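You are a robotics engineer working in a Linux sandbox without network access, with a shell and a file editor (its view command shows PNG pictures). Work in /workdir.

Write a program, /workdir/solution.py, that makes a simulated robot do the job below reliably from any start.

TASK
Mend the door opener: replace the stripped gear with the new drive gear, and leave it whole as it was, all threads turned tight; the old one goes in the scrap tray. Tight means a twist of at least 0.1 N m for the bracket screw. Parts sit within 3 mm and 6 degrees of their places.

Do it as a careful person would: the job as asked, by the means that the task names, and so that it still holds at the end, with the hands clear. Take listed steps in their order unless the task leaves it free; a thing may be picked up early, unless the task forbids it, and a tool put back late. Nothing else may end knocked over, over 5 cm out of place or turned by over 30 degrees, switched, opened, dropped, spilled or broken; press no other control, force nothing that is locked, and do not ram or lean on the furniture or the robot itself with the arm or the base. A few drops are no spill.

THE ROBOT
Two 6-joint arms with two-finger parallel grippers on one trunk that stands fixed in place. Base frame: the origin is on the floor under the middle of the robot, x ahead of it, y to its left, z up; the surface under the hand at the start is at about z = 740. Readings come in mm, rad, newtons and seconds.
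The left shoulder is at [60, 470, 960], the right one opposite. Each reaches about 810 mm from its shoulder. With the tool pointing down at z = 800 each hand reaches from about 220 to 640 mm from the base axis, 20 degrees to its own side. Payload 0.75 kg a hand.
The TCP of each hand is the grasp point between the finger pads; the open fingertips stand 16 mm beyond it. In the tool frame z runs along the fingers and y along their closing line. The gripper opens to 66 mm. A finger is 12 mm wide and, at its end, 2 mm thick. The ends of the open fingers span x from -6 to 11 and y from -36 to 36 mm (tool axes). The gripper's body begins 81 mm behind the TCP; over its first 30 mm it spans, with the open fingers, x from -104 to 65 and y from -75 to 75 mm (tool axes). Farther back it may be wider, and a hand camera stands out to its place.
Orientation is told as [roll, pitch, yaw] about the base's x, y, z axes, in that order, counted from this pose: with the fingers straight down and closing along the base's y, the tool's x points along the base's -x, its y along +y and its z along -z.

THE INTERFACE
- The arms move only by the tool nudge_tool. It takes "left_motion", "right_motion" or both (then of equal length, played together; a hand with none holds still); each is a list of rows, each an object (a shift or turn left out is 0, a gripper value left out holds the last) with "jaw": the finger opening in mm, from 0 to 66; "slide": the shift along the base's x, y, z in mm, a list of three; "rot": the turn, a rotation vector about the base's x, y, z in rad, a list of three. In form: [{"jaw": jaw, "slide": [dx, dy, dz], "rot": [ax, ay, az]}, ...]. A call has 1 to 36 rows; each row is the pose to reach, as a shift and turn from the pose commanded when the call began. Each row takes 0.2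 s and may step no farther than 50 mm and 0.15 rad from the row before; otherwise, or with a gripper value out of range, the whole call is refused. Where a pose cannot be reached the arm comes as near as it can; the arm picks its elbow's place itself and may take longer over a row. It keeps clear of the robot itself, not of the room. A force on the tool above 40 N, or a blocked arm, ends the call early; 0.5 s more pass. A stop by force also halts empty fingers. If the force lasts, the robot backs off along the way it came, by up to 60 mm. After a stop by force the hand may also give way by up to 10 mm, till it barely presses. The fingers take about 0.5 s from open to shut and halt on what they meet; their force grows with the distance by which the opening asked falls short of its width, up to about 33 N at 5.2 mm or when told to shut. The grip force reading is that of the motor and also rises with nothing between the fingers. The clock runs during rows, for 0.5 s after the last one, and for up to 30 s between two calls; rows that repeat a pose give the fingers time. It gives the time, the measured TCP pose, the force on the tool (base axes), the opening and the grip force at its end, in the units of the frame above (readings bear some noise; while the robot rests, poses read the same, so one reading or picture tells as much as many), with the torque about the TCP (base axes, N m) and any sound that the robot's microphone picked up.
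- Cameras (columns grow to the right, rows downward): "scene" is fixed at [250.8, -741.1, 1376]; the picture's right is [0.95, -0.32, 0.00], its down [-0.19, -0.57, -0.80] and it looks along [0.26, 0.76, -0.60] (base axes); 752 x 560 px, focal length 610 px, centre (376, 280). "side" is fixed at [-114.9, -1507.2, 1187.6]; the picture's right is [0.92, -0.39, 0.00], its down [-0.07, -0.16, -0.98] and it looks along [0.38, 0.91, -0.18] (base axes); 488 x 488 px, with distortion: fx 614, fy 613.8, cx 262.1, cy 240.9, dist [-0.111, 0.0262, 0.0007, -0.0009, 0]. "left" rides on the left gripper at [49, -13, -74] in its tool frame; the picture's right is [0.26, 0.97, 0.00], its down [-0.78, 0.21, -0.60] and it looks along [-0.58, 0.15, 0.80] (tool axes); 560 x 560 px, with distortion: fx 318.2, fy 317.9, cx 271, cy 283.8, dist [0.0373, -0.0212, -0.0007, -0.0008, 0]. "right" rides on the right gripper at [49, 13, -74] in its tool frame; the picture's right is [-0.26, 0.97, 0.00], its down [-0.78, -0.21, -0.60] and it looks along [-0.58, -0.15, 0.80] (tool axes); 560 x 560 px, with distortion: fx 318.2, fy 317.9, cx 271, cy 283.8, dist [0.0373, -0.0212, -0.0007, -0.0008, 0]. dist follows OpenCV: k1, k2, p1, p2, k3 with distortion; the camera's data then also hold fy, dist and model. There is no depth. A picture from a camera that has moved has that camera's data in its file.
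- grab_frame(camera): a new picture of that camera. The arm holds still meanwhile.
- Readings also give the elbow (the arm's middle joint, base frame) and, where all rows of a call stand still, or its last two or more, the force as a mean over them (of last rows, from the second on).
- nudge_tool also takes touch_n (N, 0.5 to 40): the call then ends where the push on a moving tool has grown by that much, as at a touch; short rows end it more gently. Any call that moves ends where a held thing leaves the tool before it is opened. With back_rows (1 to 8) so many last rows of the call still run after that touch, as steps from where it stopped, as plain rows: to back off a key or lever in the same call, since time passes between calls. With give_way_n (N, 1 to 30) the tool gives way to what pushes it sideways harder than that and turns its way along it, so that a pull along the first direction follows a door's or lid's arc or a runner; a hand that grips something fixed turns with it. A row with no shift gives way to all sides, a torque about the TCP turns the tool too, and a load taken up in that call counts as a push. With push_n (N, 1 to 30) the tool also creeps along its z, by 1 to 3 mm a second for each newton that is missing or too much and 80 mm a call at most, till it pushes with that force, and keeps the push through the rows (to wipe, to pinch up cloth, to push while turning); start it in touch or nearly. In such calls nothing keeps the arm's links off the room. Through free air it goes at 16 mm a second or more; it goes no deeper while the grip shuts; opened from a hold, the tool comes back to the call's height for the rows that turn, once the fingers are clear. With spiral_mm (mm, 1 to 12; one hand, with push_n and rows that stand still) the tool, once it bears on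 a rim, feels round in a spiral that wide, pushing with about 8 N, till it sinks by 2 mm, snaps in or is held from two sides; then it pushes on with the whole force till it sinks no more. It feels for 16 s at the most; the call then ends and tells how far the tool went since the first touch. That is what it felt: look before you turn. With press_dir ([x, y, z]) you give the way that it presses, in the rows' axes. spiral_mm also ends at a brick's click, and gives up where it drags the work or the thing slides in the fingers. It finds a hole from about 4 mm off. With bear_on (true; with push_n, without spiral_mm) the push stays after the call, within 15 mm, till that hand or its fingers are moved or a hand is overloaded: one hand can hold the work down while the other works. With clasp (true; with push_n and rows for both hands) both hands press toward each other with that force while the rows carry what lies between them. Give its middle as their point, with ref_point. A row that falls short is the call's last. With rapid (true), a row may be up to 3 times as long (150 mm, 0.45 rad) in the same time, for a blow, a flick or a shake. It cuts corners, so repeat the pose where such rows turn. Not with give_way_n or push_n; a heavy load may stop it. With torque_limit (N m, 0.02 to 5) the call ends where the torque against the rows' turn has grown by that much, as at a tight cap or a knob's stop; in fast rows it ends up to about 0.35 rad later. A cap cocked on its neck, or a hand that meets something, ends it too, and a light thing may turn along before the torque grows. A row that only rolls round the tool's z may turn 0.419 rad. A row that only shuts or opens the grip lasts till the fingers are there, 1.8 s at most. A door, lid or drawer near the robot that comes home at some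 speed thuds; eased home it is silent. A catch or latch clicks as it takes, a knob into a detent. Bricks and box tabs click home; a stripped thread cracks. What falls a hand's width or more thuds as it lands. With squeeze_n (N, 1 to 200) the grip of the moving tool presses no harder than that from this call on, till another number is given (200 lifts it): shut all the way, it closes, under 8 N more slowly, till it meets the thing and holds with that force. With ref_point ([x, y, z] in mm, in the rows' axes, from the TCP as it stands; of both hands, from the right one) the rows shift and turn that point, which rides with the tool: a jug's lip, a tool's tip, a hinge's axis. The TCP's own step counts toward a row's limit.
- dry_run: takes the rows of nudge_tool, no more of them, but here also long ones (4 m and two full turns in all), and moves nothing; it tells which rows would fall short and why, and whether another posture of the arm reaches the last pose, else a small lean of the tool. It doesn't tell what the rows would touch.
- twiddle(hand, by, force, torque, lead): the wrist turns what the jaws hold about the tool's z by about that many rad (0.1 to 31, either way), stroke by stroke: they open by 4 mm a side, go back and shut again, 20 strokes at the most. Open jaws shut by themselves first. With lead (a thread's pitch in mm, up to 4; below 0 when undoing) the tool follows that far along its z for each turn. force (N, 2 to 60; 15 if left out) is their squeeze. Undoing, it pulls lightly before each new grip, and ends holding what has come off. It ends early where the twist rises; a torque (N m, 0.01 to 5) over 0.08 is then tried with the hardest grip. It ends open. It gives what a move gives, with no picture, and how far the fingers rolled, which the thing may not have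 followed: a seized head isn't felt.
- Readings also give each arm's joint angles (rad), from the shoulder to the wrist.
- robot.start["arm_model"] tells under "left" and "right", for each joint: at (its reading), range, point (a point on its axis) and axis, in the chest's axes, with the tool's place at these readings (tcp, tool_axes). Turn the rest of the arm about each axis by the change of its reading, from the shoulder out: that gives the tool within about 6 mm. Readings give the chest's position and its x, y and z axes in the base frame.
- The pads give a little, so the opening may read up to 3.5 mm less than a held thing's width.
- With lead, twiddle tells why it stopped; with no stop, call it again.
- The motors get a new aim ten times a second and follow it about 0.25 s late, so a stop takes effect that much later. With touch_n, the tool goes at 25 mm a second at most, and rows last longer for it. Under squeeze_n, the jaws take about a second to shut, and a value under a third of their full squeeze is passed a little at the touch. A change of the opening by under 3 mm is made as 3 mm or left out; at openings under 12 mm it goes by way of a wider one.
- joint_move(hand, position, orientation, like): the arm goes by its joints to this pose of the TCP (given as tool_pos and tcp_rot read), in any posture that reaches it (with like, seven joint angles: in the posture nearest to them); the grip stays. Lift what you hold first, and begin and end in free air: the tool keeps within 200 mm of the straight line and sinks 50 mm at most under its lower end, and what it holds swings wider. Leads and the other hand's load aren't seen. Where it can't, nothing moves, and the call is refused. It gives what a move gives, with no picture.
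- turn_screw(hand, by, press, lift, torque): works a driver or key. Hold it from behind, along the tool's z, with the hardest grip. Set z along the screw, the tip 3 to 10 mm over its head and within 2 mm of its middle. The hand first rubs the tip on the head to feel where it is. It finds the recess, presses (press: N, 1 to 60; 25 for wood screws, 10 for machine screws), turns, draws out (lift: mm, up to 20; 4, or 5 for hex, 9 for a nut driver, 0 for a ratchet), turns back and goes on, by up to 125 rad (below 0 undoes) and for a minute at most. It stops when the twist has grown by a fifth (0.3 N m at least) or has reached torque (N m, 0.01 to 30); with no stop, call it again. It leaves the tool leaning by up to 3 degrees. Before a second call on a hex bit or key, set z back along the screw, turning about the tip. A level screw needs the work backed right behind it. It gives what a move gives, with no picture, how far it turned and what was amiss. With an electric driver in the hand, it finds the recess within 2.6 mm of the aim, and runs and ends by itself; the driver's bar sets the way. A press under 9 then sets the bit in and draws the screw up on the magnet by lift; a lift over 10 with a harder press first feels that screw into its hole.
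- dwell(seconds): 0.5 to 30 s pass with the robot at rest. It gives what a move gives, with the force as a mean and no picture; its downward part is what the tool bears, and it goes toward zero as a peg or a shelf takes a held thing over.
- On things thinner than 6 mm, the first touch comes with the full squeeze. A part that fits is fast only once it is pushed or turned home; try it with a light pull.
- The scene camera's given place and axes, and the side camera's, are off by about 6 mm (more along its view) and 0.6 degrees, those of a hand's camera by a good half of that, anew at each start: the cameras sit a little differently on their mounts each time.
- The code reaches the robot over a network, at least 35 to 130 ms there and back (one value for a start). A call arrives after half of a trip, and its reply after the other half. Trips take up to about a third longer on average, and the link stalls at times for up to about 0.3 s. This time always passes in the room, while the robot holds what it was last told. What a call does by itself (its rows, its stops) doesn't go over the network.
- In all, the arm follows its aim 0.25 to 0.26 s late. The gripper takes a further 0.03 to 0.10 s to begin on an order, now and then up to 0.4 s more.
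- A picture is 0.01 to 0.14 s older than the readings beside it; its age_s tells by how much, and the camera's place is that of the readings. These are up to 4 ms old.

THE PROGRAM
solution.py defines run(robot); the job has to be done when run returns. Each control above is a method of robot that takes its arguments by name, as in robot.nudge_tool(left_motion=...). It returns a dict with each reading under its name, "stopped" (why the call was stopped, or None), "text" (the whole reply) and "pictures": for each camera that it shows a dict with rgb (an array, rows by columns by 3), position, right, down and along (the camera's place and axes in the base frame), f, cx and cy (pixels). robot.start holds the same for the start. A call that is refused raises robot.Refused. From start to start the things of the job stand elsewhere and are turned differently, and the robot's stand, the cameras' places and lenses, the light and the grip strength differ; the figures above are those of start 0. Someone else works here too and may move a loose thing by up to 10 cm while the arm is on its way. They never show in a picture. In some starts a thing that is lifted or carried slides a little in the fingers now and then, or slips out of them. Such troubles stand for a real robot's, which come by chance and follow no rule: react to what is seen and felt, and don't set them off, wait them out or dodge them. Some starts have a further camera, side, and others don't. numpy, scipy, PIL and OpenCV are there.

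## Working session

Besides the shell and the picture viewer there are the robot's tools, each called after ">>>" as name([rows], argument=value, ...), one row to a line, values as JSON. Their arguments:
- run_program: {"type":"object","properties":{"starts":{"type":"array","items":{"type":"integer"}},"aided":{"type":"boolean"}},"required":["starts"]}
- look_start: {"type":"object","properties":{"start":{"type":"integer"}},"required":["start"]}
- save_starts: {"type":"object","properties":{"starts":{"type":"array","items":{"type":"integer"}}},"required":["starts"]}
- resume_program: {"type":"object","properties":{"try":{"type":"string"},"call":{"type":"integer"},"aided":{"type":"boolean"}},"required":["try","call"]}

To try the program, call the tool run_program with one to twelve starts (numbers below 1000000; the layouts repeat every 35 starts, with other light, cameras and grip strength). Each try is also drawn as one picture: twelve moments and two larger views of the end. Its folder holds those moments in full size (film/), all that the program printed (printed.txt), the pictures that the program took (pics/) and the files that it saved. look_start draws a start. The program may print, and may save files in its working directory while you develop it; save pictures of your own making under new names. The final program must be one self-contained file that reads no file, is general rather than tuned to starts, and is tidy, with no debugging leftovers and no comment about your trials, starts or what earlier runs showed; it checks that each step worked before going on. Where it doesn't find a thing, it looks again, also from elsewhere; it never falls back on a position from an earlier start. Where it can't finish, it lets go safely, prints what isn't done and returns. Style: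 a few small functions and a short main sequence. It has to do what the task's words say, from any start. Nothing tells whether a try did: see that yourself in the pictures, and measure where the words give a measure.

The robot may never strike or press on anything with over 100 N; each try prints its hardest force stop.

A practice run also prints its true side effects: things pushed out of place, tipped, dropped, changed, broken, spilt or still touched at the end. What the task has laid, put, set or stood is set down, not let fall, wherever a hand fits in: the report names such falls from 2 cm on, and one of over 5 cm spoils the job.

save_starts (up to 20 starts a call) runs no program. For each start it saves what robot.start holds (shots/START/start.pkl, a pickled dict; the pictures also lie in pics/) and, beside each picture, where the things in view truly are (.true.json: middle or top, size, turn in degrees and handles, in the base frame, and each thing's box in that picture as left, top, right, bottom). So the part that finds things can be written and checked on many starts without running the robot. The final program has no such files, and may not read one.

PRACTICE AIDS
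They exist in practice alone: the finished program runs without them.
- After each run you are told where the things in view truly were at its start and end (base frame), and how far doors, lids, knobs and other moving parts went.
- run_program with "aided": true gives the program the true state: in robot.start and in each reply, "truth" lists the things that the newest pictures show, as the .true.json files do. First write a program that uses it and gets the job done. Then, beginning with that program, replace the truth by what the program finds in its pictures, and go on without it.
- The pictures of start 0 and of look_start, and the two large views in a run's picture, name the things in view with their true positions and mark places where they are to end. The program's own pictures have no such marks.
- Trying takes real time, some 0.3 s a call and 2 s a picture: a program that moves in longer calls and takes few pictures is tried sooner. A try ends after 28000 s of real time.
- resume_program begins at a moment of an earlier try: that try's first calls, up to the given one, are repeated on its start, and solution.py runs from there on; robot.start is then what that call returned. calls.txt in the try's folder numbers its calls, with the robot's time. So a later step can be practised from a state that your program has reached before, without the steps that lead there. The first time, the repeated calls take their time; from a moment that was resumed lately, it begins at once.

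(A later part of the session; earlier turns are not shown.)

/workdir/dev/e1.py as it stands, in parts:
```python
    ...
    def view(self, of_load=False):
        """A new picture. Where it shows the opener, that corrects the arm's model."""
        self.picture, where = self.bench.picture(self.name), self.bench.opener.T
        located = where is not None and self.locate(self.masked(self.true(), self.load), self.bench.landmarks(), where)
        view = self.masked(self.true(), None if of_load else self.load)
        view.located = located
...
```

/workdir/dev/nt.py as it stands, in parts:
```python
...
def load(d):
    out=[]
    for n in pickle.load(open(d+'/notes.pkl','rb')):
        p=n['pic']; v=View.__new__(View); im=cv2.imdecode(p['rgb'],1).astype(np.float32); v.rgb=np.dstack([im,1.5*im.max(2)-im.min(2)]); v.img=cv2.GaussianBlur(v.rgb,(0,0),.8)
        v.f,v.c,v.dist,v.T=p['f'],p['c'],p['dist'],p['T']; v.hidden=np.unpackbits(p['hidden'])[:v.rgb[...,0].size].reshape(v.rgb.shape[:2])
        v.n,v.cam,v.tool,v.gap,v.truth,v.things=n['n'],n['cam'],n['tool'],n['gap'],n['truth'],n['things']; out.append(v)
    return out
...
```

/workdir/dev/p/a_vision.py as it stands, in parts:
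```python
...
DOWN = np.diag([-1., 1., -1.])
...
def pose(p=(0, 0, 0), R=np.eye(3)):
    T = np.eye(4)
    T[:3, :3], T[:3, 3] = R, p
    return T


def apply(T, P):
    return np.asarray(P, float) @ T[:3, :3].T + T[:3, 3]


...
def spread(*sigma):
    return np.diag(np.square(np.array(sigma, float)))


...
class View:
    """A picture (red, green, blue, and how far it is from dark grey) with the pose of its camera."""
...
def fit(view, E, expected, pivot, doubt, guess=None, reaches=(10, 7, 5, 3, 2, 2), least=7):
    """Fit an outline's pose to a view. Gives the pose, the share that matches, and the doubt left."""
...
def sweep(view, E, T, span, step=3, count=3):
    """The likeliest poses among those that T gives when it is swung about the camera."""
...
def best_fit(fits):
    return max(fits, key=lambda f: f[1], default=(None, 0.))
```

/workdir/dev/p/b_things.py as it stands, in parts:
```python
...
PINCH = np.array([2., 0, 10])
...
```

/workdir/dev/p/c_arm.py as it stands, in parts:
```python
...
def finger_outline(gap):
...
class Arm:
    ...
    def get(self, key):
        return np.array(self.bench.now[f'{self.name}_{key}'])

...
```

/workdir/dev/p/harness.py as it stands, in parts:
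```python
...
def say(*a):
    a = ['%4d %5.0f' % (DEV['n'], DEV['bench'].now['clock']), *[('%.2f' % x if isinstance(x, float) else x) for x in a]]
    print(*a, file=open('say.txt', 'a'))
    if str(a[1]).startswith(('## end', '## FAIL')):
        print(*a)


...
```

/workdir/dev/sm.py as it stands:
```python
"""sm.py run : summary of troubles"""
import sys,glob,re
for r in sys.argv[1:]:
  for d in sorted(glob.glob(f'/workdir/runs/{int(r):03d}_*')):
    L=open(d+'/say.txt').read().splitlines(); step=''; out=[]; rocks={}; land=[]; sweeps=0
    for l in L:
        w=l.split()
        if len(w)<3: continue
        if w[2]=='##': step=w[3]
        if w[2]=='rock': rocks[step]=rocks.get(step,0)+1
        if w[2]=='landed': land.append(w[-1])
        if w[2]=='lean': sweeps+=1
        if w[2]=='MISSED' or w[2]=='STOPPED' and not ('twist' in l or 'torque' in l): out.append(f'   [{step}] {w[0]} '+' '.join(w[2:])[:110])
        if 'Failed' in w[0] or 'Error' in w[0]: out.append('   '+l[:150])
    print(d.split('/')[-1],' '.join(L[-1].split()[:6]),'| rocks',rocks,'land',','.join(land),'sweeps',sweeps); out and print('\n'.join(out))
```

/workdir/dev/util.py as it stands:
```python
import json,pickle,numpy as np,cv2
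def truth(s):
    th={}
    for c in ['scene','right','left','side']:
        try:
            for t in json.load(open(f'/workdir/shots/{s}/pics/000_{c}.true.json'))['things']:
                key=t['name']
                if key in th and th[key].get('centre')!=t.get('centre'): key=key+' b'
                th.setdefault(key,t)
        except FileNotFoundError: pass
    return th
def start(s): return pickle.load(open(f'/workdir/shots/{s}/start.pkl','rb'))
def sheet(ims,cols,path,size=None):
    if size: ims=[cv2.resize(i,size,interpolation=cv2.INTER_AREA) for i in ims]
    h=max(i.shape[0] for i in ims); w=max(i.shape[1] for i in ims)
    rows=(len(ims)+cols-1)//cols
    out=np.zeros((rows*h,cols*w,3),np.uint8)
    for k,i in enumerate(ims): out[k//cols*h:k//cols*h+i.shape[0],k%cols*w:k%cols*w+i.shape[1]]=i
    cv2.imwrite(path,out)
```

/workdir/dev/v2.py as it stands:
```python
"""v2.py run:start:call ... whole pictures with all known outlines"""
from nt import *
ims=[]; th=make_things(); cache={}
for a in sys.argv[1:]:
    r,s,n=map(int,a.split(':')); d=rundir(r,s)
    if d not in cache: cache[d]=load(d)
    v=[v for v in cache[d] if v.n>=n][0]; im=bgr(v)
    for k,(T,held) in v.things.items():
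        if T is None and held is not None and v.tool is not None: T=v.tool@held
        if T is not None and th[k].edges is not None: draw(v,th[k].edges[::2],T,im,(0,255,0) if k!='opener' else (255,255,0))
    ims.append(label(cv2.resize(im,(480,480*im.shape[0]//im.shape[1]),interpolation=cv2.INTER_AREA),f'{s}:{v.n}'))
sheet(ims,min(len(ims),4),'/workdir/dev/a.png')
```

```bash
cd /workdir/dev; cat > tr.py <<'E'
"""tr.py run start from to name : truth of a thing per call"""
import pickle,glob,sys,numpy as np
np.set_printoptions(precision=1,suppress=True,linewidth=220)
a=sys.argv[1:]
d=glob.glob(f'/workdir/runs/{int(a[0]):03d}_start{a[1]}')[0]; last=None
for i,n,kw,r in pickle.load(open(d+'/log.pkl','rb')):
    if not int(a[2])<=i<=int(a[3]): continue
    h='left' if 'left_motion' in kw or kw.get('hand')=='left' or kw.get('camera')=='left' else 'right'
    t=[(t.get('centre'),t.get('yaw'),t.get('tilt')) for t in r.get('truth',[]) if a[4] in t['name']]
    if t!=last or len(a)>5: print(i,n[:5],h[0],np.array(r.get(h+'_tool_pos',0)),np.array(r.get(h+'_ft_force',0)),r.get(h+'_finger_gap'),r.get('heard',''),t)
    last=t
E
python3 tr.py 53 3 204 221 "bracket screw" all; python3 tr.py 53 7 660 850 sprocket
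```

```text
204 grab_ r 0 0 None  [([450.0, 118.0, 817.0], -140.0, 1), ([450.0, 2.0, 817.0], -83.0, 0)]
205 nudge r [448.6  -4.5 860.6] [ 4.5  3.7 -1.3] 30.4  [([450.0, 118.0, 817.0], -140.0, 1), ([450.0, 2.0, 817.0], -83.0, 0)]
206 grab_ r 0 0 None  [([450.0, 118.0, 817.0], -140.0, 1), ([450.0, 2.0, 817.0], -83.0, 0)]
207 nudge r [448.5  -4.3 860.9] [ 1.   1.  -2.2] 20.6  [([450.0, 118.0, 817.0], -140.0, 1), ([450.0, 2.0, 817.0], -83.0, 0)]
208 nudge r [445.9  -2.9 838.8] [-8.1 -7.9  1.3] 20.6  [([450.0, 118.0, 817.0], -140.0, 1), ([450.0, 2.0, 817.0], -83.0, 0)]
209 nudge r [446.2  -1.1 838.4] [-5.9 -6.9  1. ] 20.6  [([450.0, 118.0, 817.0], -140.0, 1), ([450.0, 2.0, 817.0], -83.0, 0)]
210 nudge r [446.4  -0.7 834.9] [ 4.1  5.  -0.4] 20.6  [([450.0, 118.0, 817.0], -140.0, 1), ([450.0, 2.0, 817.0], -83.0, 1)]
211 nudge r [447.7  -2.7 835.5] [ 2.   2.5 -0.9] 9.6  [([450.0, 118.0, 817.0], -140.0, 0), ([449.0, 1.0, 820.0], -126.0, 24)]
212 nudge r [448.1  -3.2 835.6] [-3.6 -4.  -2.9] 20.6  [([450.0, 118.0, 817.0], -140.0, 0), ([448.0, 1.0, 819.0], -123.0, 36)]
213 nudge r [447.5  -2.6 843.6] [-6.4 -8.1 -0.5] 20.6  [([450.0, 118.0, 817.0], -140.0, 0), ([448.0, 1.0, 819.0], -123.0, 36)]
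214 nudge r [448.3  -1.1 845.3] [-0.6 -0.5  1.5] 20.6  [([450.0, 118.0, 817.0], -140.0, 0), ([448.0, 1.0, 819.0], -123.0, 36)]
215 nudge r [449.4  -0.5 838.9] [1.9 2.2 1.6] 20.6  [([450.0, 118.0, 817.0], -140.0, 0), ([448.0, 1.0, 819.0], -123.0, 36)]
216 nudge r [448.   -2.7 836.3] [-5.3 -5.9  1.1] 3.2  [([450.0, 118.0, 817.0], -143.0, 0), ([444.0, -2.0, 821.0], 158.0, 49)]
217 nudge r [446.   -4.3 841. ] [ 3.6  5.4 -4. ] 3.2  [([450.0, 118.0, 817.0], -143.0, 0), ([442.0, -3.0, 826.0], 158.0, 48)]
218 nudge r [445.6  -3.3 842.9] [ 6.7  7.6 -2.8] 30.2  [([450.0, 118.0, 817.0], -143.0, 0), ([444.0, -1.0, 819.0], 165.0, 65)]
219 nudge r [446.9  -3.4 855.3] [ 8.4  9.3 -1.1] 30.2  [([450.0, 118.0, 817.0], -143.0, 0), ([444.0, -1.0, 819.0], 165.0, 65)]
220 nudge r [447.5  -4.5 856.3] [-0.6 -0.6 -2.9] 30.2  [([450.0, 118.0, 817.0], -143.0, 0), ([444.0, -1.0, 819.0], 165.0, 65)]
221 grab_ r 0 0 None  [([450.0, 118.0, 817.0], -143.0, 0), ([444.0, -1.0, 819.0], 165.0, 65)]
660 nudge r [ 345.3 -404.2  876.7] [-1.1 -0.9 12.8] 22.4  [([294.0, -1.0, 748.0], -81.0, 0)]
670 nudge r [296.7  -4.5 765. ] [2.7 5.  1.1] 22.4  [([294.0, -1.0, 749.0], -81.0, 0)]
671 nudge r [295.6  -6.4 776.2] [ 1.5  4.1 -6.5] 22.4  [([293.0, -3.0, 759.0], -81.0, 1)]
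672 nudge r [294.6  -7.  787. ] [ 0.7  0.3 -4.2] 22.4  [([292.0, -4.0, 770.0], -81.0, 1)]
673 nudge r [295.2  -7.5 796.8] [ 1.3  2.1 -4.7] 22.4  [([293.0, -5.0, 780.0], -81.0, 1)]
674 nudge r [390.7 -30.9 907.7] [2.  2.9 0.7] 0.0  [([397.0, -27.0, 767.0], -95.0, 0)]
706 nudge r [397.  -29.3 778.8] [0.5 4.4 2.5] 46.6  [([397.0, -26.0, 768.0], -95.0, 0)]
709 nudge r [401.1 -31.9 779.2] [2.7 4.2 0.5] 23.1  [([400.0, -25.0, 768.0], -97.0, 0)]
710 nudge r [399.1 -35.7 787.9] [ 0.2  0.5 -5.9] 23.1  [([398.0, -30.0, 776.0], -98.0, 2)]
711 nudge r [399.  -34.7 795.1] [ 1.4  4.3 -6.6] 23.1  [([398.0, -29.0, 783.0], -98.0, 2)]
712 nudge r [398.2 -35.5 800.4] [  3.2   3.5 -10.6] 23.1  [([397.0, -30.0, 789.0], -98.0, 2)]
713 nudge r [397.3 -37.1 800.7] [  6.6   8.1 -11.4] 23.1  [([396.0, -32.0, 789.0], -98.0, 3)]
714 nudge r [400.6 -32.4 823. ] [-3.7 -5.3 -0.8] 22.4  [([399.0, -27.0, 810.0], -106.0, 27)]
715 nudge r [398.2 -35.1 832.4] [ 0.1 -0.1 -5.5] 22.4  [([397.0, -30.0, 819.0], -106.0, 29)]
716 nudge r [398.7 -35.  840.1] [ 0.2  0.  -4.9] 22.4  [([397.0, -30.0, 827.0], -106.0, 29)]
717 nudge r [399.4 -33.7 849.9] [ 3.7  5.2 -4. ] 22.4  [([398.0, -29.0, 837.0], -106.0, 28)]
718 nudge r [398.5 -35.3 858.6] [ 1.7  2.7 -5.2] 22.4  [([397.0, -31.0, 846.0], -106.0, 28)]
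719 nudge r [398.3 -34.8 867.1] [ 0.7  1.1 -5.2] 22.4  [([397.0, -30.0, 854.0], -106.0, 28)]
720 nudge r [398.1 -35.4 875. ] [ 0.8  1.3 -4.3] 22.4  [([397.0, -31.0, 862.0], -106.0, 29)]
721 nudge r [398.  -34.5 883.9] [ 0.8  0.  -5.9] 22.4  [([397.0, -30.0, 871.0], -106.0, 28)]
722 nudge r [399.4 -34.3 894.7] [ 1.5  2.7 -4.4] 22.4  [([398.0, -30.0, 882.0], -106.0, 28)]
723 nudge r [398.7 -34.8 897.8] [ 1.   0.7 -5.8] 22.4  [([398.0, -31.0, 885.0], -106.0, 29)]
724 nudge r [489.2 -86.5 908. ] [-6.9 -6.3 -1.4] 22.4  [([488.0, -83.0, 894.0], -91.0, 29)]
725 grab_ r 0 0 None  [([489.0, -83.0, 894.0], -91.0, 29)]
726 nudge r [451.8 -47.  896. ] [-0.8 -2.4  1.7] 22.4  [([451.0, -43.0, 883.0], -91.0, 28)]
728 nudge r [453.5 -43.2 895.4] [ 3.3  3.4 -0.1] 22.4  [([452.0, -39.0, 882.0], -91.0, 27)]
729 nudge r [452.8 -43.3 894.6] [-0.3 -0.7  0.2] 22.4  [([452.0, -39.0, 881.0], -91.0, 27)]
730 nudge r [451.6 -42.2 892.1] [-1.7 -0.9  1.4] 22.4  [([450.0, -38.0, 879.0], -91.0, 27)]
731 nudge r [451.8 -43.2 888. ] [-0.6 -0.7  1.4] 22.4  [([451.0, -39.0, 875.0], -91.0, 27)]
732 nudge r [452.7 -42.8 887.6] [1.5 0.5 2.4] 22.4  [([452.0, -38.0, 874.0], -91.0, 27)]
733 nudge r [452.2 -43.5 883.1] [-1.6 -1.4  1.1] 22.4  [([451.0, -39.0, 870.0], -91.0, 28)]
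734 nudge r [451.8 -43.7 882.4] [-2.9 -4.5  0.1] 22.4  [([451.0, -39.0, 869.0], -91.0, 28)]
735 nudge r [452.1 -42.6 882.6] [1.7 2.7 1.8] 22.4  [([451.0, -38.0, 869.0], -91.0, 27)]
736 nudge r [452.  -42.7 882.3] [1.3 1.7 0.3] 22.4  [([451.0, -38.0, 869.0], -91.0, 28)]
737 nudge r [452.9 -43.3 882.2] [-1.4 -2.   0.7] 22.4  [([452.0, -39.0, 869.0], -91.0, 28)]
738 nudge r [452.8 -43.4 882. ] [-1.4 -1.5 -0.1] 22.4  [([452.0, -39.0, 868.0], -91.0, 28)]
739 nudge r [453.  -42.8 881.9] [2.3 1.1 0.8] 22.4  [([452.0, -38.0, 869.0], -91.0, 27)]
740 nudge r [453.3 -42.2 877.7] [0.5 0.4 2.1] 22.4  [([452.0, -38.0, 864.0], -91.0, 27)]
741 nudge r [454.2 -41.5 867.4] [-5.8 -5.6  6.1] 22.4  [([453.0, -37.0, 854.0], -92.0, 30)]
742 nudge r [455.2 -40.7 866.3] [-4.3 -4.2 16. ] 22.4  [([453.0, -37.0, 854.0], -93.0, 33)]
743 nudge r [457.6 -38.7 863.5] [2.6 2.2 3.9] 22.1  [([455.0, -35.0, 853.0], -88.0, 47)]
745 nudge r [458.6 -37.7 861. ] [1.5 1.1 7.3] 22.1  [([456.0, -34.0, 852.0], -84.0, 54)]
747 nudge r [458.7 -37.6 860.7] [3.7 4.  6.6] 22.1  [([456.0, -34.0, 852.0], -83.0, 55)]
751 nudge r [458.8 -37.6 860.6] [-0.2  1.2  8. ] 22.1  [([456.0, -34.0, 852.0], -84.0, 54)]
752 nudge r [458.9 -37.4 860.5] [0.5 0.1 9.4] 22.1  [([456.0, -34.0, 852.0], -83.0, 55)]
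753 nudge r [458.5 -37.8 860.9] [3.4 3.4 5.3] 22.1  [([456.0, -34.0, 852.0], -84.0, 54)]
754 nudge r [458.6 -37.7 860.8] [ 2.7  1.6 10.9] 22.1  [([456.0, -34.0, 852.0], -83.0, 54)]
755 nudge r [451.5 -45.4 890.7] [ 2.8  1.7 -4.9] 22.1  [([449.0, -43.0, 882.0], -82.0, 57)]
756 nudge r [ 387.9  -86.3 1027.6] [-6.5 -6.6 -4.3] 22.1  [([383.0, -84.0, 1019.0], -105.0, 80)]
758 nudge r [391.3 -23.  900.4] [0.  1.1 2.7] 22.1  [([389.0, -20.0, 892.0], -82.0, 56)]
760 nudge r [450.2 -45.8 892.2] [-6.6 -6.6 -1.7] 22.1  [([448.0, -43.0, 884.0], -82.0, 57)]
762 nudge r [452.3 -43.8 894.9] [-3.2 -3.  -1.5] 22.1  [([450.0, -41.0, 886.0], -82.0, 56)]
763 nudge r [454.5 -41.9 896.2] [-1.4 -0.5 -0.6] 22.1  [([452.0, -39.0, 888.0], -83.0, 55)]
764 nudge r [455.2 -42.4 896.2] [-1.5 -2.  -0.1] 22.1  [([453.0, -40.0, 888.0], -83.0, 55)]
765 nudge r [454.4 -43.3 891.5] [-3.3 -4.1  0.9] 22.1  [([452.0, -41.0, 883.0], -82.0, 56)]
766 nudge r [454.9 -42.8 888.6] [-0.7 -1.7  1.7] 22.1  [([452.0, -40.0, 880.0], -82.0, 56)]
767 nudge r [452.7 -42.7 883.3] [-2.7 -2.2  0.6] 22.1  [([450.0, -40.0, 875.0], -82.0, 57)]
768 nudge r [453.4 -43.3 883.2] [-6.5 -7.5 -0.6] 22.1  [([451.0, -41.0, 875.0], -82.0, 57)]
769 nudge r [454.4 -43.2 883.2] [-2.5 -2.2  0.3] 22.1  [([452.0, -41.0, 875.0], -82.0, 56)]
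770 nudge r [454.6 -43.2 882.5] [-6.1 -6.4 -0.4] 22.1  [([452.0, -41.0, 874.0], -82.0, 56)]
771 nudge r [455.2 -40.8 883.3] [1.1 1.  0.6] 22.1  [([453.0, -38.0, 875.0], -82.0, 56)]
772 nudge r [455.1 -43.6 882.5] [-4.7 -5.   0.2] 22.1  [([453.0, -41.0, 874.0], -82.0, 56)]
773 nudge r [454.3 -42.3 882.4] [-2.5 -2.1  1.4] 22.1  [([451.0, -40.0, 874.0], -82.0, 56)]
774 nudge r [455.6 -41.5 878.5] [-1.2 -1.5  2.1] 22.1  [([453.0, -39.0, 870.0], -82.0, 56)]
775 nudge r [457.3 -39.4 873.1] [4.  4.8 5.9] 22.1  [([455.0, -36.0, 865.0], -83.0, 55)]
776 nudge r [459.  -38.3 870.7] [5.3 5.8 8.5] 22.1  [([456.0, -35.0, 862.0], -83.0, 54)]
777 nudge r [458.1 -38.  861.9] [ 3.6  5.5 -1.3] 22.1  [([456.0, -35.0, 853.0], -85.0, 52)]
778 nudge r [458.6 -37.5 861.3] [ 2.9  4.3 12.7] 22.1  [([456.0, -34.0, 853.0], -84.0, 52)]
779 nudge r [458.9 -37.3 860.4] [1.5 1.7 8.1] 22.1  [([456.0, -34.0, 852.0], -82.0, 55)]
781 nudge r [458.7 -37.5 860.5] [0.4 1.1 7.8] 22.1  [([456.0, -34.0, 852.0], -83.0, 55)]
785 nudge r [458.7 -37.6 860.6] [0.  0.8 8.5] 22.1  [([456.0, -34.0, 852.0], -83.0, 54)]
788 nudge r [451.7 -42.9 892.3] [ 1.1 -0.2 -5. ] 22.1  [([449.0, -41.0, 884.0], -81.0, 57)]
789 nudge r [ 388.5  -86.1 1027.4] [-2.8 -2.6 -2.5] 22.1  [([383.0, -84.0, 1019.0], -104.0, 81)]
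791 nudge r [ 331.8 -100.2  794.9] [0.3 0.2 1.7] 22.1  [([328.0, -96.0, 786.0], -76.0, 56)]
793 nudge r [ 329.9 -103.   794.6] [-2.2 -2.8 -1.9] 22.1  [([326.0, -100.0, 786.0], -75.0, 58)]
794 nudge r [ 329.4 -102.1  795.4] [-1.8 -2.  -3. ] 22.1  [([326.0, -99.0, 787.0], -74.0, 59)]
796 nudge r [ 332.1 -100.9  782.9] [0.7 2.  2.8] 22.1  [([328.0, -97.0, 775.0], -76.0, 56)]
797 nudge r [332.6 -99.8 774. ] [0.  0.1 7.5] 22.1  [([328.0, -96.0, 765.0], -76.0, 56)]
798 nudge r [334.4 -97.6 773.5] [-1.9 -3.8 14.7] 22.1  [([330.0, -93.0, 765.0], -77.0, 55)]
799 nudge r [336.  -96.1 773.4] [-1.6 -1.5 11.9] 22.1  [([332.0, -92.0, 765.0], -77.0, 54)]
800 nudge r [335.8 -96.4 773.5] [ 0.8  0.4 11.6] 22.1  [([332.0, -92.0, 765.0], -77.0, 55)]
801 nudge r [335.1 -97.7 772.9] [-2.8 -3.9 12.8] 22.1  [([331.0, -93.0, 765.0], -76.0, 55)]
803 nudge r [335.5 -98.2 772.5] [-3.6 -5.7 14.5] 22.1  [([331.0, -94.0, 765.0], -76.0, 55)]
805 nudge r [334.3 -98.2 772.6] [-2.4 -3.6 11.6] 22.1  [([329.0, -95.0, 765.0], -76.0, 54)]
806 nudge r [334.5 -98.  772.6] [-2.1 -2.9 12.5] 22.1  [([329.0, -94.0, 765.0], -76.0, 54)]
807 nudge r [334.1 -99.6 772.4] [-3.6 -4.9 14.4] 22.1  [([329.0, -96.0, 765.0], -76.0, 54)]
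808 nudge r [334.7 -98.9 772.5] [-2.3 -1.9 10.8] 22.1  [([330.0, -95.0, 765.0], -76.0, 53)]
809 nudge r [334.7 -99.  772.2] [-4.5 -6.8 16.5] 22.1  [([330.0, -96.0, 765.0], -77.0, 52)]
810 nudge r [ 332.3 -103.4  762.6] [-0.8 -3.   1.9] 42.2  [([320.0, -109.0, 748.0], -89.0, 0)]
821 nudge r [ 321.  -113.6  764.6] [-0.2 -0.6 -0.4] 22.1  [([319.0, -110.0, 749.0], -93.0, 0)]
822 nudge r [ 321.4 -115.1  777.9] [ 0.2  1.1 -5.6] 22.1  [([319.0, -112.0, 762.0], -93.0, 1)]
823 nudge r [ 321.6 -114.5  792.2] [ 2.4  3.3 -4.7] 22.1  [([320.0, -111.0, 776.0], -94.0, 1)]
824 nudge r [ 320.6 -115.2  800.5] [-0.5  0.4 -5.3] 22.1  [([319.0, -112.0, 784.0], -94.0, 1)]
825 nudge r [ 319.3 -116.5  869.4] [ 0.   0.7 -4.2] 22.1  [([318.0, -114.0, 853.0], -94.0, 2)]
826 nudge r [416.5  -4.6 904.9] [ -8.8 -11.   -2.3] 22.1  [([415.0, -2.0, 889.0], -99.0, 2)]
828 nudge r [453.3 -42.5 891.4] [10.6 12.8 -0.9] 22.1  [([452.0, -40.0, 875.0], -99.0, 1)]
830 nudge r [451.6 -42.3 891.8] [-0.7 -0.5 -2.9] 22.1  [([450.0, -40.0, 876.0], -99.0, 2)]
831 nudge r [452.2 -41.6 894.6] [-4.7 -5.  -3.3] 22.1  [([451.0, -40.0, 879.0], -99.0, 1)]
832 nudge r [451.6 -41.5 894.9] [-1.3 -0.7 -1.1] 22.1  [([450.0, -39.0, 879.0], -99.0, 2)]
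834 nudge r [451.7 -40.9 894.1] [1.5 0.3 1.1] 22.1  [([450.0, -39.0, 878.0], -99.0, 1)]
835 nudge r [451.2 -41.4 889.8] [-5.2 -6.4 -0.4] 22.1  [([450.0, -39.0, 874.0], -99.0, 2)]
836 nudge r [450.2 -42.3 884.5] [-6.8 -8.9 -1.9] 22.1  [([449.0, -40.0, 868.0], -99.0, 3)]
837 nudge r [451.1 -41.2 884.4] [-8.9 -9.7 -3. ] 22.1  [([449.0, -39.0, 868.0], -99.0, 3)]
838 nudge r [451.9 -39.4 882.8] [5.2 5.6 1.6] 22.1  [([450.0, -37.0, 867.0], -99.0, 2)]
839 nudge r [452.2 -40.6 882.7] [2.3 3.7 0.5] 22.1  [([451.0, -38.0, 866.0], -99.0, 2)]
840 nudge r [451.3 -41.1 882.5] [-2.4 -1.8 -1.9] 22.1  [([450.0, -39.0, 866.0], -99.0, 2)]
841 nudge r [452.  -40.4 878.5] [2.2 1.2 2. ] 22.1  [([451.0, -38.0, 862.0], -99.0, 2)]
842 nudge r [453.5 -39.5 875.3] [6.6 6.6 5.9] 22.1  [([452.0, -37.0, 859.0], -99.0, 4)]
843 nudge r [451.7 -40.3 878.6] [-7.7 -7.3 -1.4] 22.1  [([450.0, -38.0, 863.0], -99.0, 7)]
844 nudge r [452.4 -41.4 866.3] [-6.4 -7.1  0.8] 22.1  [([450.0, -40.0, 851.0], -99.0, 8)]
845 nudge r [452.3 -41.6 862.1] [-10.3 -10.3  10.4] 22.1  [([450.0, -40.0, 847.0], -99.0, 7)]
846 nudge r [451.9 -42.1 853.1] [-4.4 -4.5  4.6] 22.1  [([450.0, -40.0, 838.0], -99.0, 4)]
847 nudge r [452.2 -42.  852.5] [-2.5 -2.4  5.7] 22.1  [([450.0, -40.0, 837.0], -99.0, 4)]
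848 nudge r [452.1 -42.  849.5] [-2.1 -3.1  8.2] 22.1  [([450.0, -40.0, 834.0], -99.0, 4)]
849 nudge r [452.6 -41.2 846.1] [0.1 0.3 1.4] 42.2  [([450.0, -40.0, 833.0], -99.0, 0)]
```

```bash
cd /workdir/dev; python3 v2.py 53:10:109 53:10:111 53:10:113 53:10:115; python3 tr.py 53 7 600 860 "cap" | head; cat > fs.py <<'E'
"""strokes on free screws"""
import pickle,glob,sys,re,numpy as np
np.set_printoptions(precision=1,suppress=True,linewidth=220)
for run in sys.argv[1:]:
  for d in sorted(glob.glob(f'/workdir/runs/{int(run):03d}_*')):
    L={i:r for i,n,kw,r in pickle.load(open(d+'/log.pkl','rb'))}; K={i:kw for i,n,kw,r in pickle.load(open(d+'/log.pkl','rb'))}
    for l in open(d+'/say.txt'):
        w=l.split()
        if len(w)>2 and w[2]=='stroke':
            i=int(w[0]); 
            while K[i].get('left_motion',K[i].get('right_motion',[{}]))[0].get('jaw')!=0: i-=1
            h='left' if 'left_motion' in K[i] else 'right'; p=np.array(L[i][h+'_tool_pos'])
            g=lambda j: min([t for t in L[j].get('truth',[]) if t['name']=='bracket screw'],key=lambda t: np.linalg.norm(np.array(t['centre'])-p),default=None)
            a,b=g(i-1),g(i)
            if a and a['centre'][2]>816.6 and (b['tilt']>3 or b['centre'][2]>817.5 or '-a' in sys.argv): print(d[-11:],i,' '.join(w[3:]),'|',a['centre'][2],a['tilt'],'->',b['centre'][2],b['tilt'])
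            if a and a['centre'][2]>816.6: globals()['N']=globals().get('N',0)+1
print(N)
E
python3 fs.py 50 52 53
```

```text
600 nudge r [ 450.7 -101.2  965.5] [-0.2  0.7 -4.7] 22.4  [([340.0, -38.0, 748.0], -82.0, 0)]
855 nudge r [344.7 -40.9 803. ] [0.  0.9 2.4] 46.2  [([294.0, -114.0, 748.0], -56.0, 0)]
856 grab_ r 0 0 None  [([289.0, -123.0, 748.0], -56.0, 0)]
050_start10 115 [-0.49 -0.9 -0.12] [-0.44 -0.54 -0.06] [-0.3 1.2 4.9] 9.5 | 817.0 0 -> 818.0 3
/050_start3 158 [ 1.05 -0.1 -0.16] [0.7 0.83 0.05] [3.1 4.1 8.3] 9.6 | 817.0 1 -> 818.0 6
/050_start3 163 [ 1.34 -0.54 0.06] [0.22 0.6 0.34] [-2.7 -3.1 3.2] 9.6 | 817.0 1 -> 818.0 6
/050_start7 104 [-0.73 -1.17 0.78] [0.43 0.15 0.44] [ 1.7 -2.1 11.6] 9.5 | 817.0 0 -> 817.0 4
/050_start7 109 [-0.76 -2.29 0.75] [ 0.68 -1.28 1.06] [-7.4 9.2 6.2] 9.5 | 817.0 0 -> 817.0 5
/052_start1 104 [-0.28 -0.7 -0.04] [0.3 0.49 0.06] [3.1 2.2 5.1] 9.6 | 817.0 0 -> 817.0 6
052_start10 168 [-0.65 0.07 -0.8 ] [ 0.29 0.72 -0.72] [-1.3 -1. 6. ] 9.5 | 817.0 0 -> 818.0 3
052_start11 100 [-1.13 -0.43 0.05] [-0.22 0.66 0.05] [-6.4 -8.3 1.1] 9.6 | 817.0 0 -> 817.0 5
/052_start7 105 [-0.3 -0.6 0.53] [0.5 0.36 0.53] [-2.1 3.1 6.1] 9.5 | 817.0 0 -> 817.0 4
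/053_start1 125 [-0.09 -0.46 -0.01] [ 0.91 0.93 -0.12] [-1.1 -1. 3.3] 9.6 | 817.0 0 -> 817.0 5
/053_start1 130 [ 0.11 -0.27 0.09] [ 0.54 0.41 -0. ] [0. 0.7 5.8] 9.7 | 817.0 0 -> 817.0 4
053_start11 108 [-0.43 -0.09 -0.42] [-0.67 0.35 -0.27] [-5. -6.1 3.8] 9.6 | 817.0 0 -> 817.0 5
/053_start3 200 [-0.14 0.44 0.47] [-0.14 0.9 0.56] [-8.1 -8.9 5.1] 9.6 | 817.0 4 -> 818.0 6
/053_start3 211 [-1.68 1.41 0.22] [-0.46 -0.57 0.82] [ 2. 2.5 -0.9] 9.6 | 817.0 1 -> 820.0 24
/053_start3 216 [1.48 1.75 4.27] [-0.09 -0.54 1.64] [-5.3 -5.9 1.1] 3.2 | 819.0 36 -> 821.0 49
/053_start7 120 [ 0.05 -0.85 1.03] [ 0.85 -1. 1.04] [-6.4 6.6 4.5] 9.5 | 817.0 0 -> 817.0 5
/053_start7 131 [-0.52 0.72 0.8 ] [ 0.46 -0.04 0.58] [-4.1 4.4 7.6] 9.5 | 817.0 0 -> 817.0 5
/053_start7 136 [-2.04 -0.42 0.62] [0.29 0.83 0.38] [ 0.5 -0.1 10.2] 9.5 | 817.0 0 -> 817.0 4
103
```

View /workdir/dev/a.png

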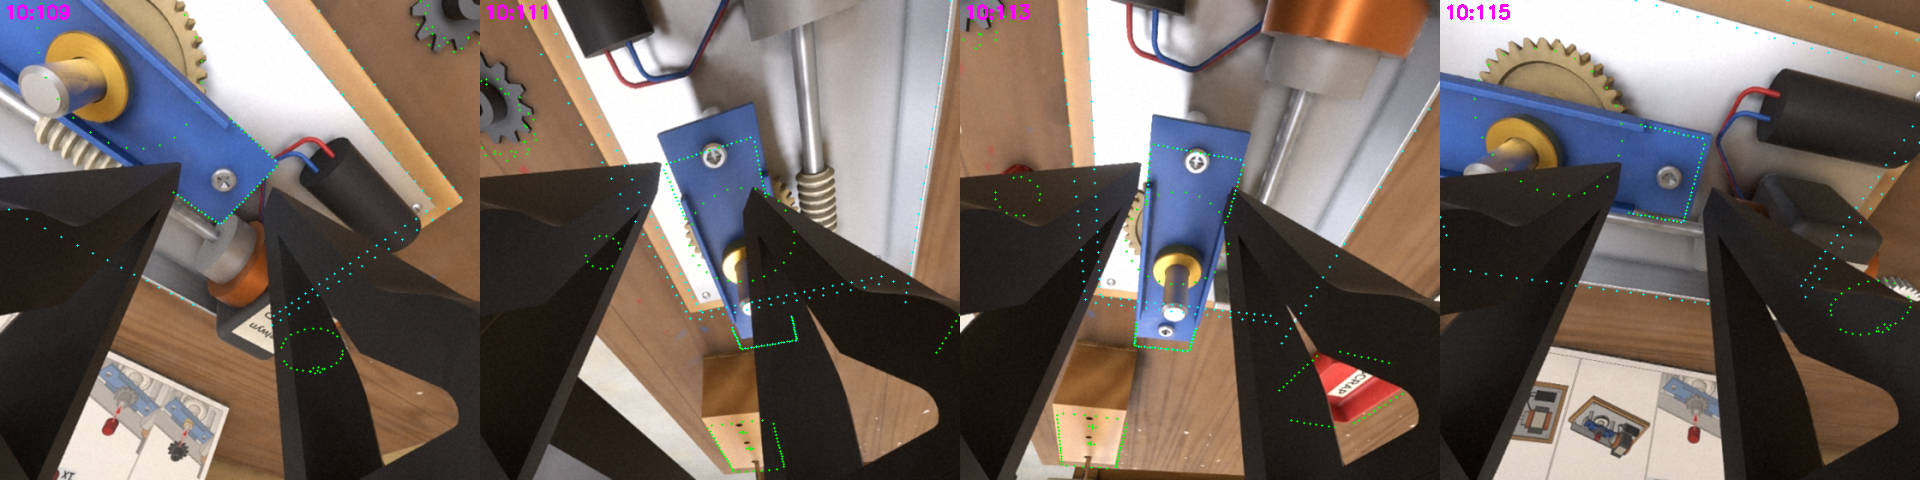

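```bash
cd /workdir/runs; grep -H calibrate 05[023]_start10/say.txt 053_start[037]/say.txt | cut -c1-110; grep -E "locate left" 053_start10/say.txt | head -24 | cut -c1-120; sed -n '/## 3/,/## 4/p' 050_start10/say.txt | grep -E "locate|head" | cut -c1-120; python3 ../dev/sm.py 53 | head -0; sed -n '/## 1 /,/## 3/p' 053_start10/say.txt | grep -E "choose|pinched|in hand|\*" | cut -c1-130
```

```text
050_start10/say.txt:   4     5 calibrate left [ 5.6  -4.3  -6.55] 1.00
050_start10/say.txt:   8    11 calibrate right [-8.55  1.41  5.82] 1.00
052_start10/say.txt:   4     5 calibrate left [ 5.6  -4.3  -6.55] 1.00
052_start10/say.txt:   8    11 calibrate right [-8.55  1.41  5.82] 1.00
053_start10/say.txt:   4     5 calibrate left [ 4.57 -5.13 -3.42] 0.69
053_start10/say.txt:   6     7 calibrate left [ 3.66 -2.24 -2.2 ] 0.65
053_start10/say.txt:   8     9 calibrate left [ 4.67 -5.09 -3.79] 0.73
053_start10/say.txt:  10    12 calibrate left [ 4.59 -3.22 -4.24] 0.68
053_start10/say.txt:  14    18 calibrate right [-8.54  1.41  5.82] 1.00
053_start0/say.txt:   4     5 calibrate left [ 0.58 -1.77 -1.61] 1.00
053_start0/say.txt:   8    11 calibrate right [2.86 1.9  0.2 ] 1.00
053_start3/say.txt:   4     6 calibrate left [-2.94 -0.03  1.11] 1.00
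053_start3/say.txt:   8    11 calibrate right [-4.02 -3.34  5.01] 1.00
053_start7/say.txt:   4     6 calibrate left [-4.28 -4.13  2.44] 1.00
053_start7/say.txt:   8    12 calibrate right [ 0.7  -3.41  2.53] 1.00
  17    21   locate left [-3.01  2.72 -5.43] [-4.28  1.22  1.87] 0.93 [0.9  0.75 0.38]
  24    36   locate left [0.29 0.45 0.82] [-0.11 -0.04  0.02] 0.85 [0.86 0.72 0.43]
  27    39   locate left [1.97 0.31 3.22] [ 0.04 -0.21  0.41] 0.90 [0.69 0.68 0.61]
  31    45   locate left [ 1.49 -8.96  3.2 ] [-1.18 -0.06 -0.04] 0.89 [0.3  0.4  0.26]
  48    71   locate left [-4.34  2.75 -3.18] [ 0.8   0.56 -0.15] 0.58 [1.02 1.54 1.48]
  59    84   locate left [ 1.67 -2.26 -1.73] [ 0.03 -0.24 -0.17] 0.77 [0.31 0.64 0.52]
  64    93   locate left [ 1.24  1.4  -0.97] [0.42 0.14 0.23] 0.88 [0.23 0.26 0.23]
  79   118   locate left [-0.89 -0.65 -0.15] [-0.05 -0.23 -0.29] 0.49 [0.58 1.34 1.03]
  87   128   locate left [ 0.18 -0.05  0.55] [ 0.01 -0.01 -0.  ] 0.69 [0.38 0.88 0.7 ]
  94   136   locate left [-1.61  6.3  -0.68] [ 1.34  0.32 -0.23] 0.70 [0.21 0.25 0.47]
  96   139   locate left [-1.45 -0.41  0.99] [-0.24  0.21 -0.39] 0.39 [0.29 0.31 0.26]
  98   140   locate left [ 0.02 -0.03  0.66] [-0.17 -0.04  0.26] 0.51 [0.21 0.39 0.23]
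 100   142   locate left [1.54 0.22 0.51] [-0.07 -0.12 -0.46] 0.35 [0.23 0.49 0.34]
 102   144   locate left [-0.29 -0.96  0.55] [-1.04 -0.04 -0.16] 0.93 [0.82 0.71 0.36]
 109   153   locate left [-1.01  2.26 -0.51] [ 0.23 -0.08 -0.24] 0.80 [0.21 0.23 0.4 ]
 111   155   locate left [-1.53 -0.17 -0.52] [-0.07  0.32 -0.48] 0.39 [0.29 0.37 0.25]
 113   156   locate left [0.13 0.06 0.02] [-0.03  0.06  0.15] 0.52 [0.22 0.33 0.18]
 115   158   locate left [1.03 0.11 0.39] [-0.06 -0.09 -0.71] 0.19 [0.32 0.45 0.31]
 117   161   locate left [-0.41 -0.5   0.28] [-0.34  0.03  0.07] 0.92 [0.84 0.7  0.35]
 124   169   locate left [-0.03  0.94 -0.01] [ 0.01 -0.13 -0.18] 0.83 [0.22 0.22 0.43]
 126   171   locate left [-1.21 -0.01 -1.24] [ 0.09  0.38 -0.75] 0.38 [0.32 0.38 0.25]
 128   172   locate left [ 0.03 -0.02 -0.18] [0.04 0.11 0.06] 0.54 [0.22 0.28 0.2 ]
 130   174   locate left [1.09 0.12 0.38] [-0.07 -0.11 -0.75] 0.20 [0.31 0.42 0.31]
 132   177   locate left [-0.39 -0.11  0.01] [-0.02  0.01  0.13] 0.93 [0.83 0.69 0.34]
  70   108   locate left [ 2.27 -0.32 -0.82] [ 0.18 -0.32 -0.15] 0.91 [0.17 0.16 0.29]
 119   215   locate left [ 0.41 -0.28 -0.19] [-0.23  0.01 -0.09] 0.87 [0.15 0.18 0.27]
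 119   215   head [-0.16  0.26  6.1 ] 1.00 True
 121   217   locate left [-0.22  0.56 -0.21] [ 0.14  0.04 -0.12] 0.88 [0.14 0.13 0.14]
 121   217   head [-0.21  0.33  6.08] 1.00 True
  28    39 choose shaft cap left cost 3.85 tilt 0.00 [400.  17. 842.] 0.00 62 [282.  20. 740.] -0.00 19
  31    45    * shaft cap [400.0, 10.0, 851.0] -90.00 0
  39    55 pinched shaft cap [ 4.02  2.2  -0.88] 22.1 [ 5.9 -7.5  5.8]
  48    71 in hand shaft cap [-1.88  0.06 -0.82] [-0.   -0.37 -0.  ] 0.12 at [277.73  23.72 768.19] 22.1
  48    71    * shaft cap [277.0, 11.0, 780.0] -101.00 0
  59    84    * shaft cap [284.0, 5.0, 748.0] -101.00 0
  59    84 choose sprocket left cost 3.15 tilt 0.00 [400.  17. 825.] 0.00 49 [270. 128. 740.] -0.00 22
  64    93    * chain sprocket [400.0, 10.0, 833.0] -90.00 0
  70   102 pinched sprocket [ 2.72  2.11 -0.65] 21.9 [ 3.5 -3.3 -1. ]
  79   118 in hand sprocket [ 0.53  0.22 -1.06] [-0.02 -0.34 -0.  ] 0.29 at [268.84 128.64 771.16] 21.9
  79   118    * chain sprocket [268.0, 118.0, 779.0] -95.00 1
  87   128    * chain sprocket [269.0, 117.0, 748.0] -94.00 0Exception ignored on flushing sys.stdout:
BrokenPipeError: [Errno 32] Broken pipe
```

```bash
cd /workdir/dev; ls ../runs/053_start10/pics | head -8; cat ../runs/053_start10/pics/$(ls ../runs/053_start10/pics | grep json | head -1) | head -c 600; cat > t8.py <<'E'
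from nt import *
import json,time
from PIL import Image
def cal(view,E):
    doubt=spread(5,5,5,.005,.005,.005)
    guesses=[pose(apply(T,PINCH)-PINCH+view.T[:3,2]*d) for T in sweep(view,E,np.eye(4),40,2) for d in (-5,0,5)]
    return best_fit(fit(view,E,np.eye(4),PINCH,doubt,g,least=4) for g in guesses)
def old(view,E):
    return best_fit(fit(view, E, np.eye(4), PINCH, spread(5, 5, 5, .005, .005, .005),pose(apply(T, PINCH) - PINCH), least=4) for T in sweep(view, E, np.eye(4), 40, 2))
def pics():
    for d in sorted(glob.glob('/workdir/runs/05[0-9]*')):
        L=pickle.load(open(d+'/log.pkl','rb'))
        if L[0][0]!=1: continue
        fs=sorted(glob.glob(d+'/pics/*.png')); fs=[f for f in fs if not f.split('/')[-1].startswith('000')]
        k=0
        for (i,n,kw,r),prev in zip(L[1:],L):
            if n=='grab_frame':
                f=fs[k]; k+=1; c=kw['camera']
                if c=='scene': break
                assert c in f
                p=json.load(open(f[:-4]+'.json')); p['rgb']=np.array(Image.open(f).convert('RGB')); r=prev[3]
                R=pose(r[c+'_tool_pos'],Rotation.from_euler('xyz',r[c+'_tcp_rot']).as_matrix()@DOWN)
                v=View(p); v.T=inv(R)@v.T
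                yield d[-11:]+c,v,r[c+'_finger_gap']
    for s in range(35):
        r=start(s)
        for c in ('left','right'):
            R=pose(r[c+'_tool_pos'],Rotation.from_euler('xyz',r[c+'_tcp_rot']).as_matrix()@DOWN)
            v=View(r['pictures'][c]); v.T=inv(R)@v.T
            yield f'{s}{c}',v,r[c+'_finger_gap']
n=0
for name,v,gap in pics():
    E=finger_outline(gap); a=old(v,E); t=time.time(); b=cal(v,E); n+=1
    if min(a[1],b[1])<.9 or norm(a[0]-b[0])>.4: print(name,a[0][:3,3],round(a[1],2),b[0][:3,3],round(b[1],2),round(time.time()-t,2))
print(n)
E
python3 t8.py
```

```text
000_left.json
000_left.png
000_right.json
000_right.png
000_scene.json
000_scene.png
000_side.json
000_side.png
{"position": [282.7, 112.2, 1103.7], "right": [-0.2539, 0.9671, 0.0167], "down": [0.7818, 0.1951, 0.5923], "along": [0.5695, 0.1635, -0.8055], "f": 318.2, "cx": 271.0, "cy": 283.8, "fy": 317.9, "dist": [0.0373, -0.0212, -0.0007, -0.0008, 0], "model": "radial", "age_s": 0.049}053_start10left [ 4.56 -5.4  -3.7 ] 0.73 [ 4.55 -5.4  -3.68] 0.73 0.09
053_start10left [ 4.87 -5.29 -4.11] 0.73 [ 4.87 -5.29 -4.11] 0.73 0.09
053_start10left [ 4.7  -3.21 -4.13] 0.72 [ 5.6  -4.26 -6.43] 0.96 0.09
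2right [-4.28  3.03  2.74] 0.72 [-4.23  3.02  2.71] 0.72 0.1
5left [ 2.69 -0.91 -3.16] 0.89 [ 2.69 -0.91 -3.16] 0.89 0.11
10left [ 0.51 -7.56  6.92] 0.49 [ 3.29 -1.83 -1.4 ] 0.62 0.11
20right [-0.2  -0.98 -0.61] 0.9 [-0.2  -0.98 -0.61] 0.9 0.1
33right [ 2.47  3.68 -5.55] 0.73 [ 2.47  3.68 -5.55] 0.73 0.1
113
```

```bash
cd /workdir/dev; python3 - <<'E'
s=open('t8.py').read()
a=s.index("    guesses=[pose"); b=s.index("def old")
s=s[:a]+"    return best_fit(fit(view,E,np.eye(4),PINCH,doubt,pose(p),(7,5,3,2,2),4) for p in itertools.product(range(-8,9,4),repeat=3))\n"+s[b:]
open('t8.py','w').write(s)
E
python3 t8.py
```

```text
053_start10left [ 4.56 -5.4  -3.7 ] 0.73 [ 5.56 -4.58 -6.74] 1.0 1.06
053_start10left [ 4.87 -5.29 -4.11] 0.73 [ 5.81 -4.51 -6.93] 1.0 1.02
053_start10left [ 4.7  -3.21 -4.13] 0.72 [ 5.6  -4.26 -6.43] 0.96 0.96
2right [-4.28  3.03  2.74] 0.72 [-6.95  0.27  8.77] 1.0 1.15
5left [ 2.69 -0.91 -3.16] 0.89 [ 2.69 -0.91 -3.16] 0.89 1.02
10left [ 0.51 -7.56  6.92] 0.49 [ 5.65 -4.32 -6.67] 0.91 1.07
20right [-0.2  -0.98 -0.61] 0.9 [-0.2  -0.98 -0.61] 0.9 0.98
33right [ 2.47  3.68 -5.55] 0.73 [ 3.67  2.9  -8.68] 1.0 0.99
113
```

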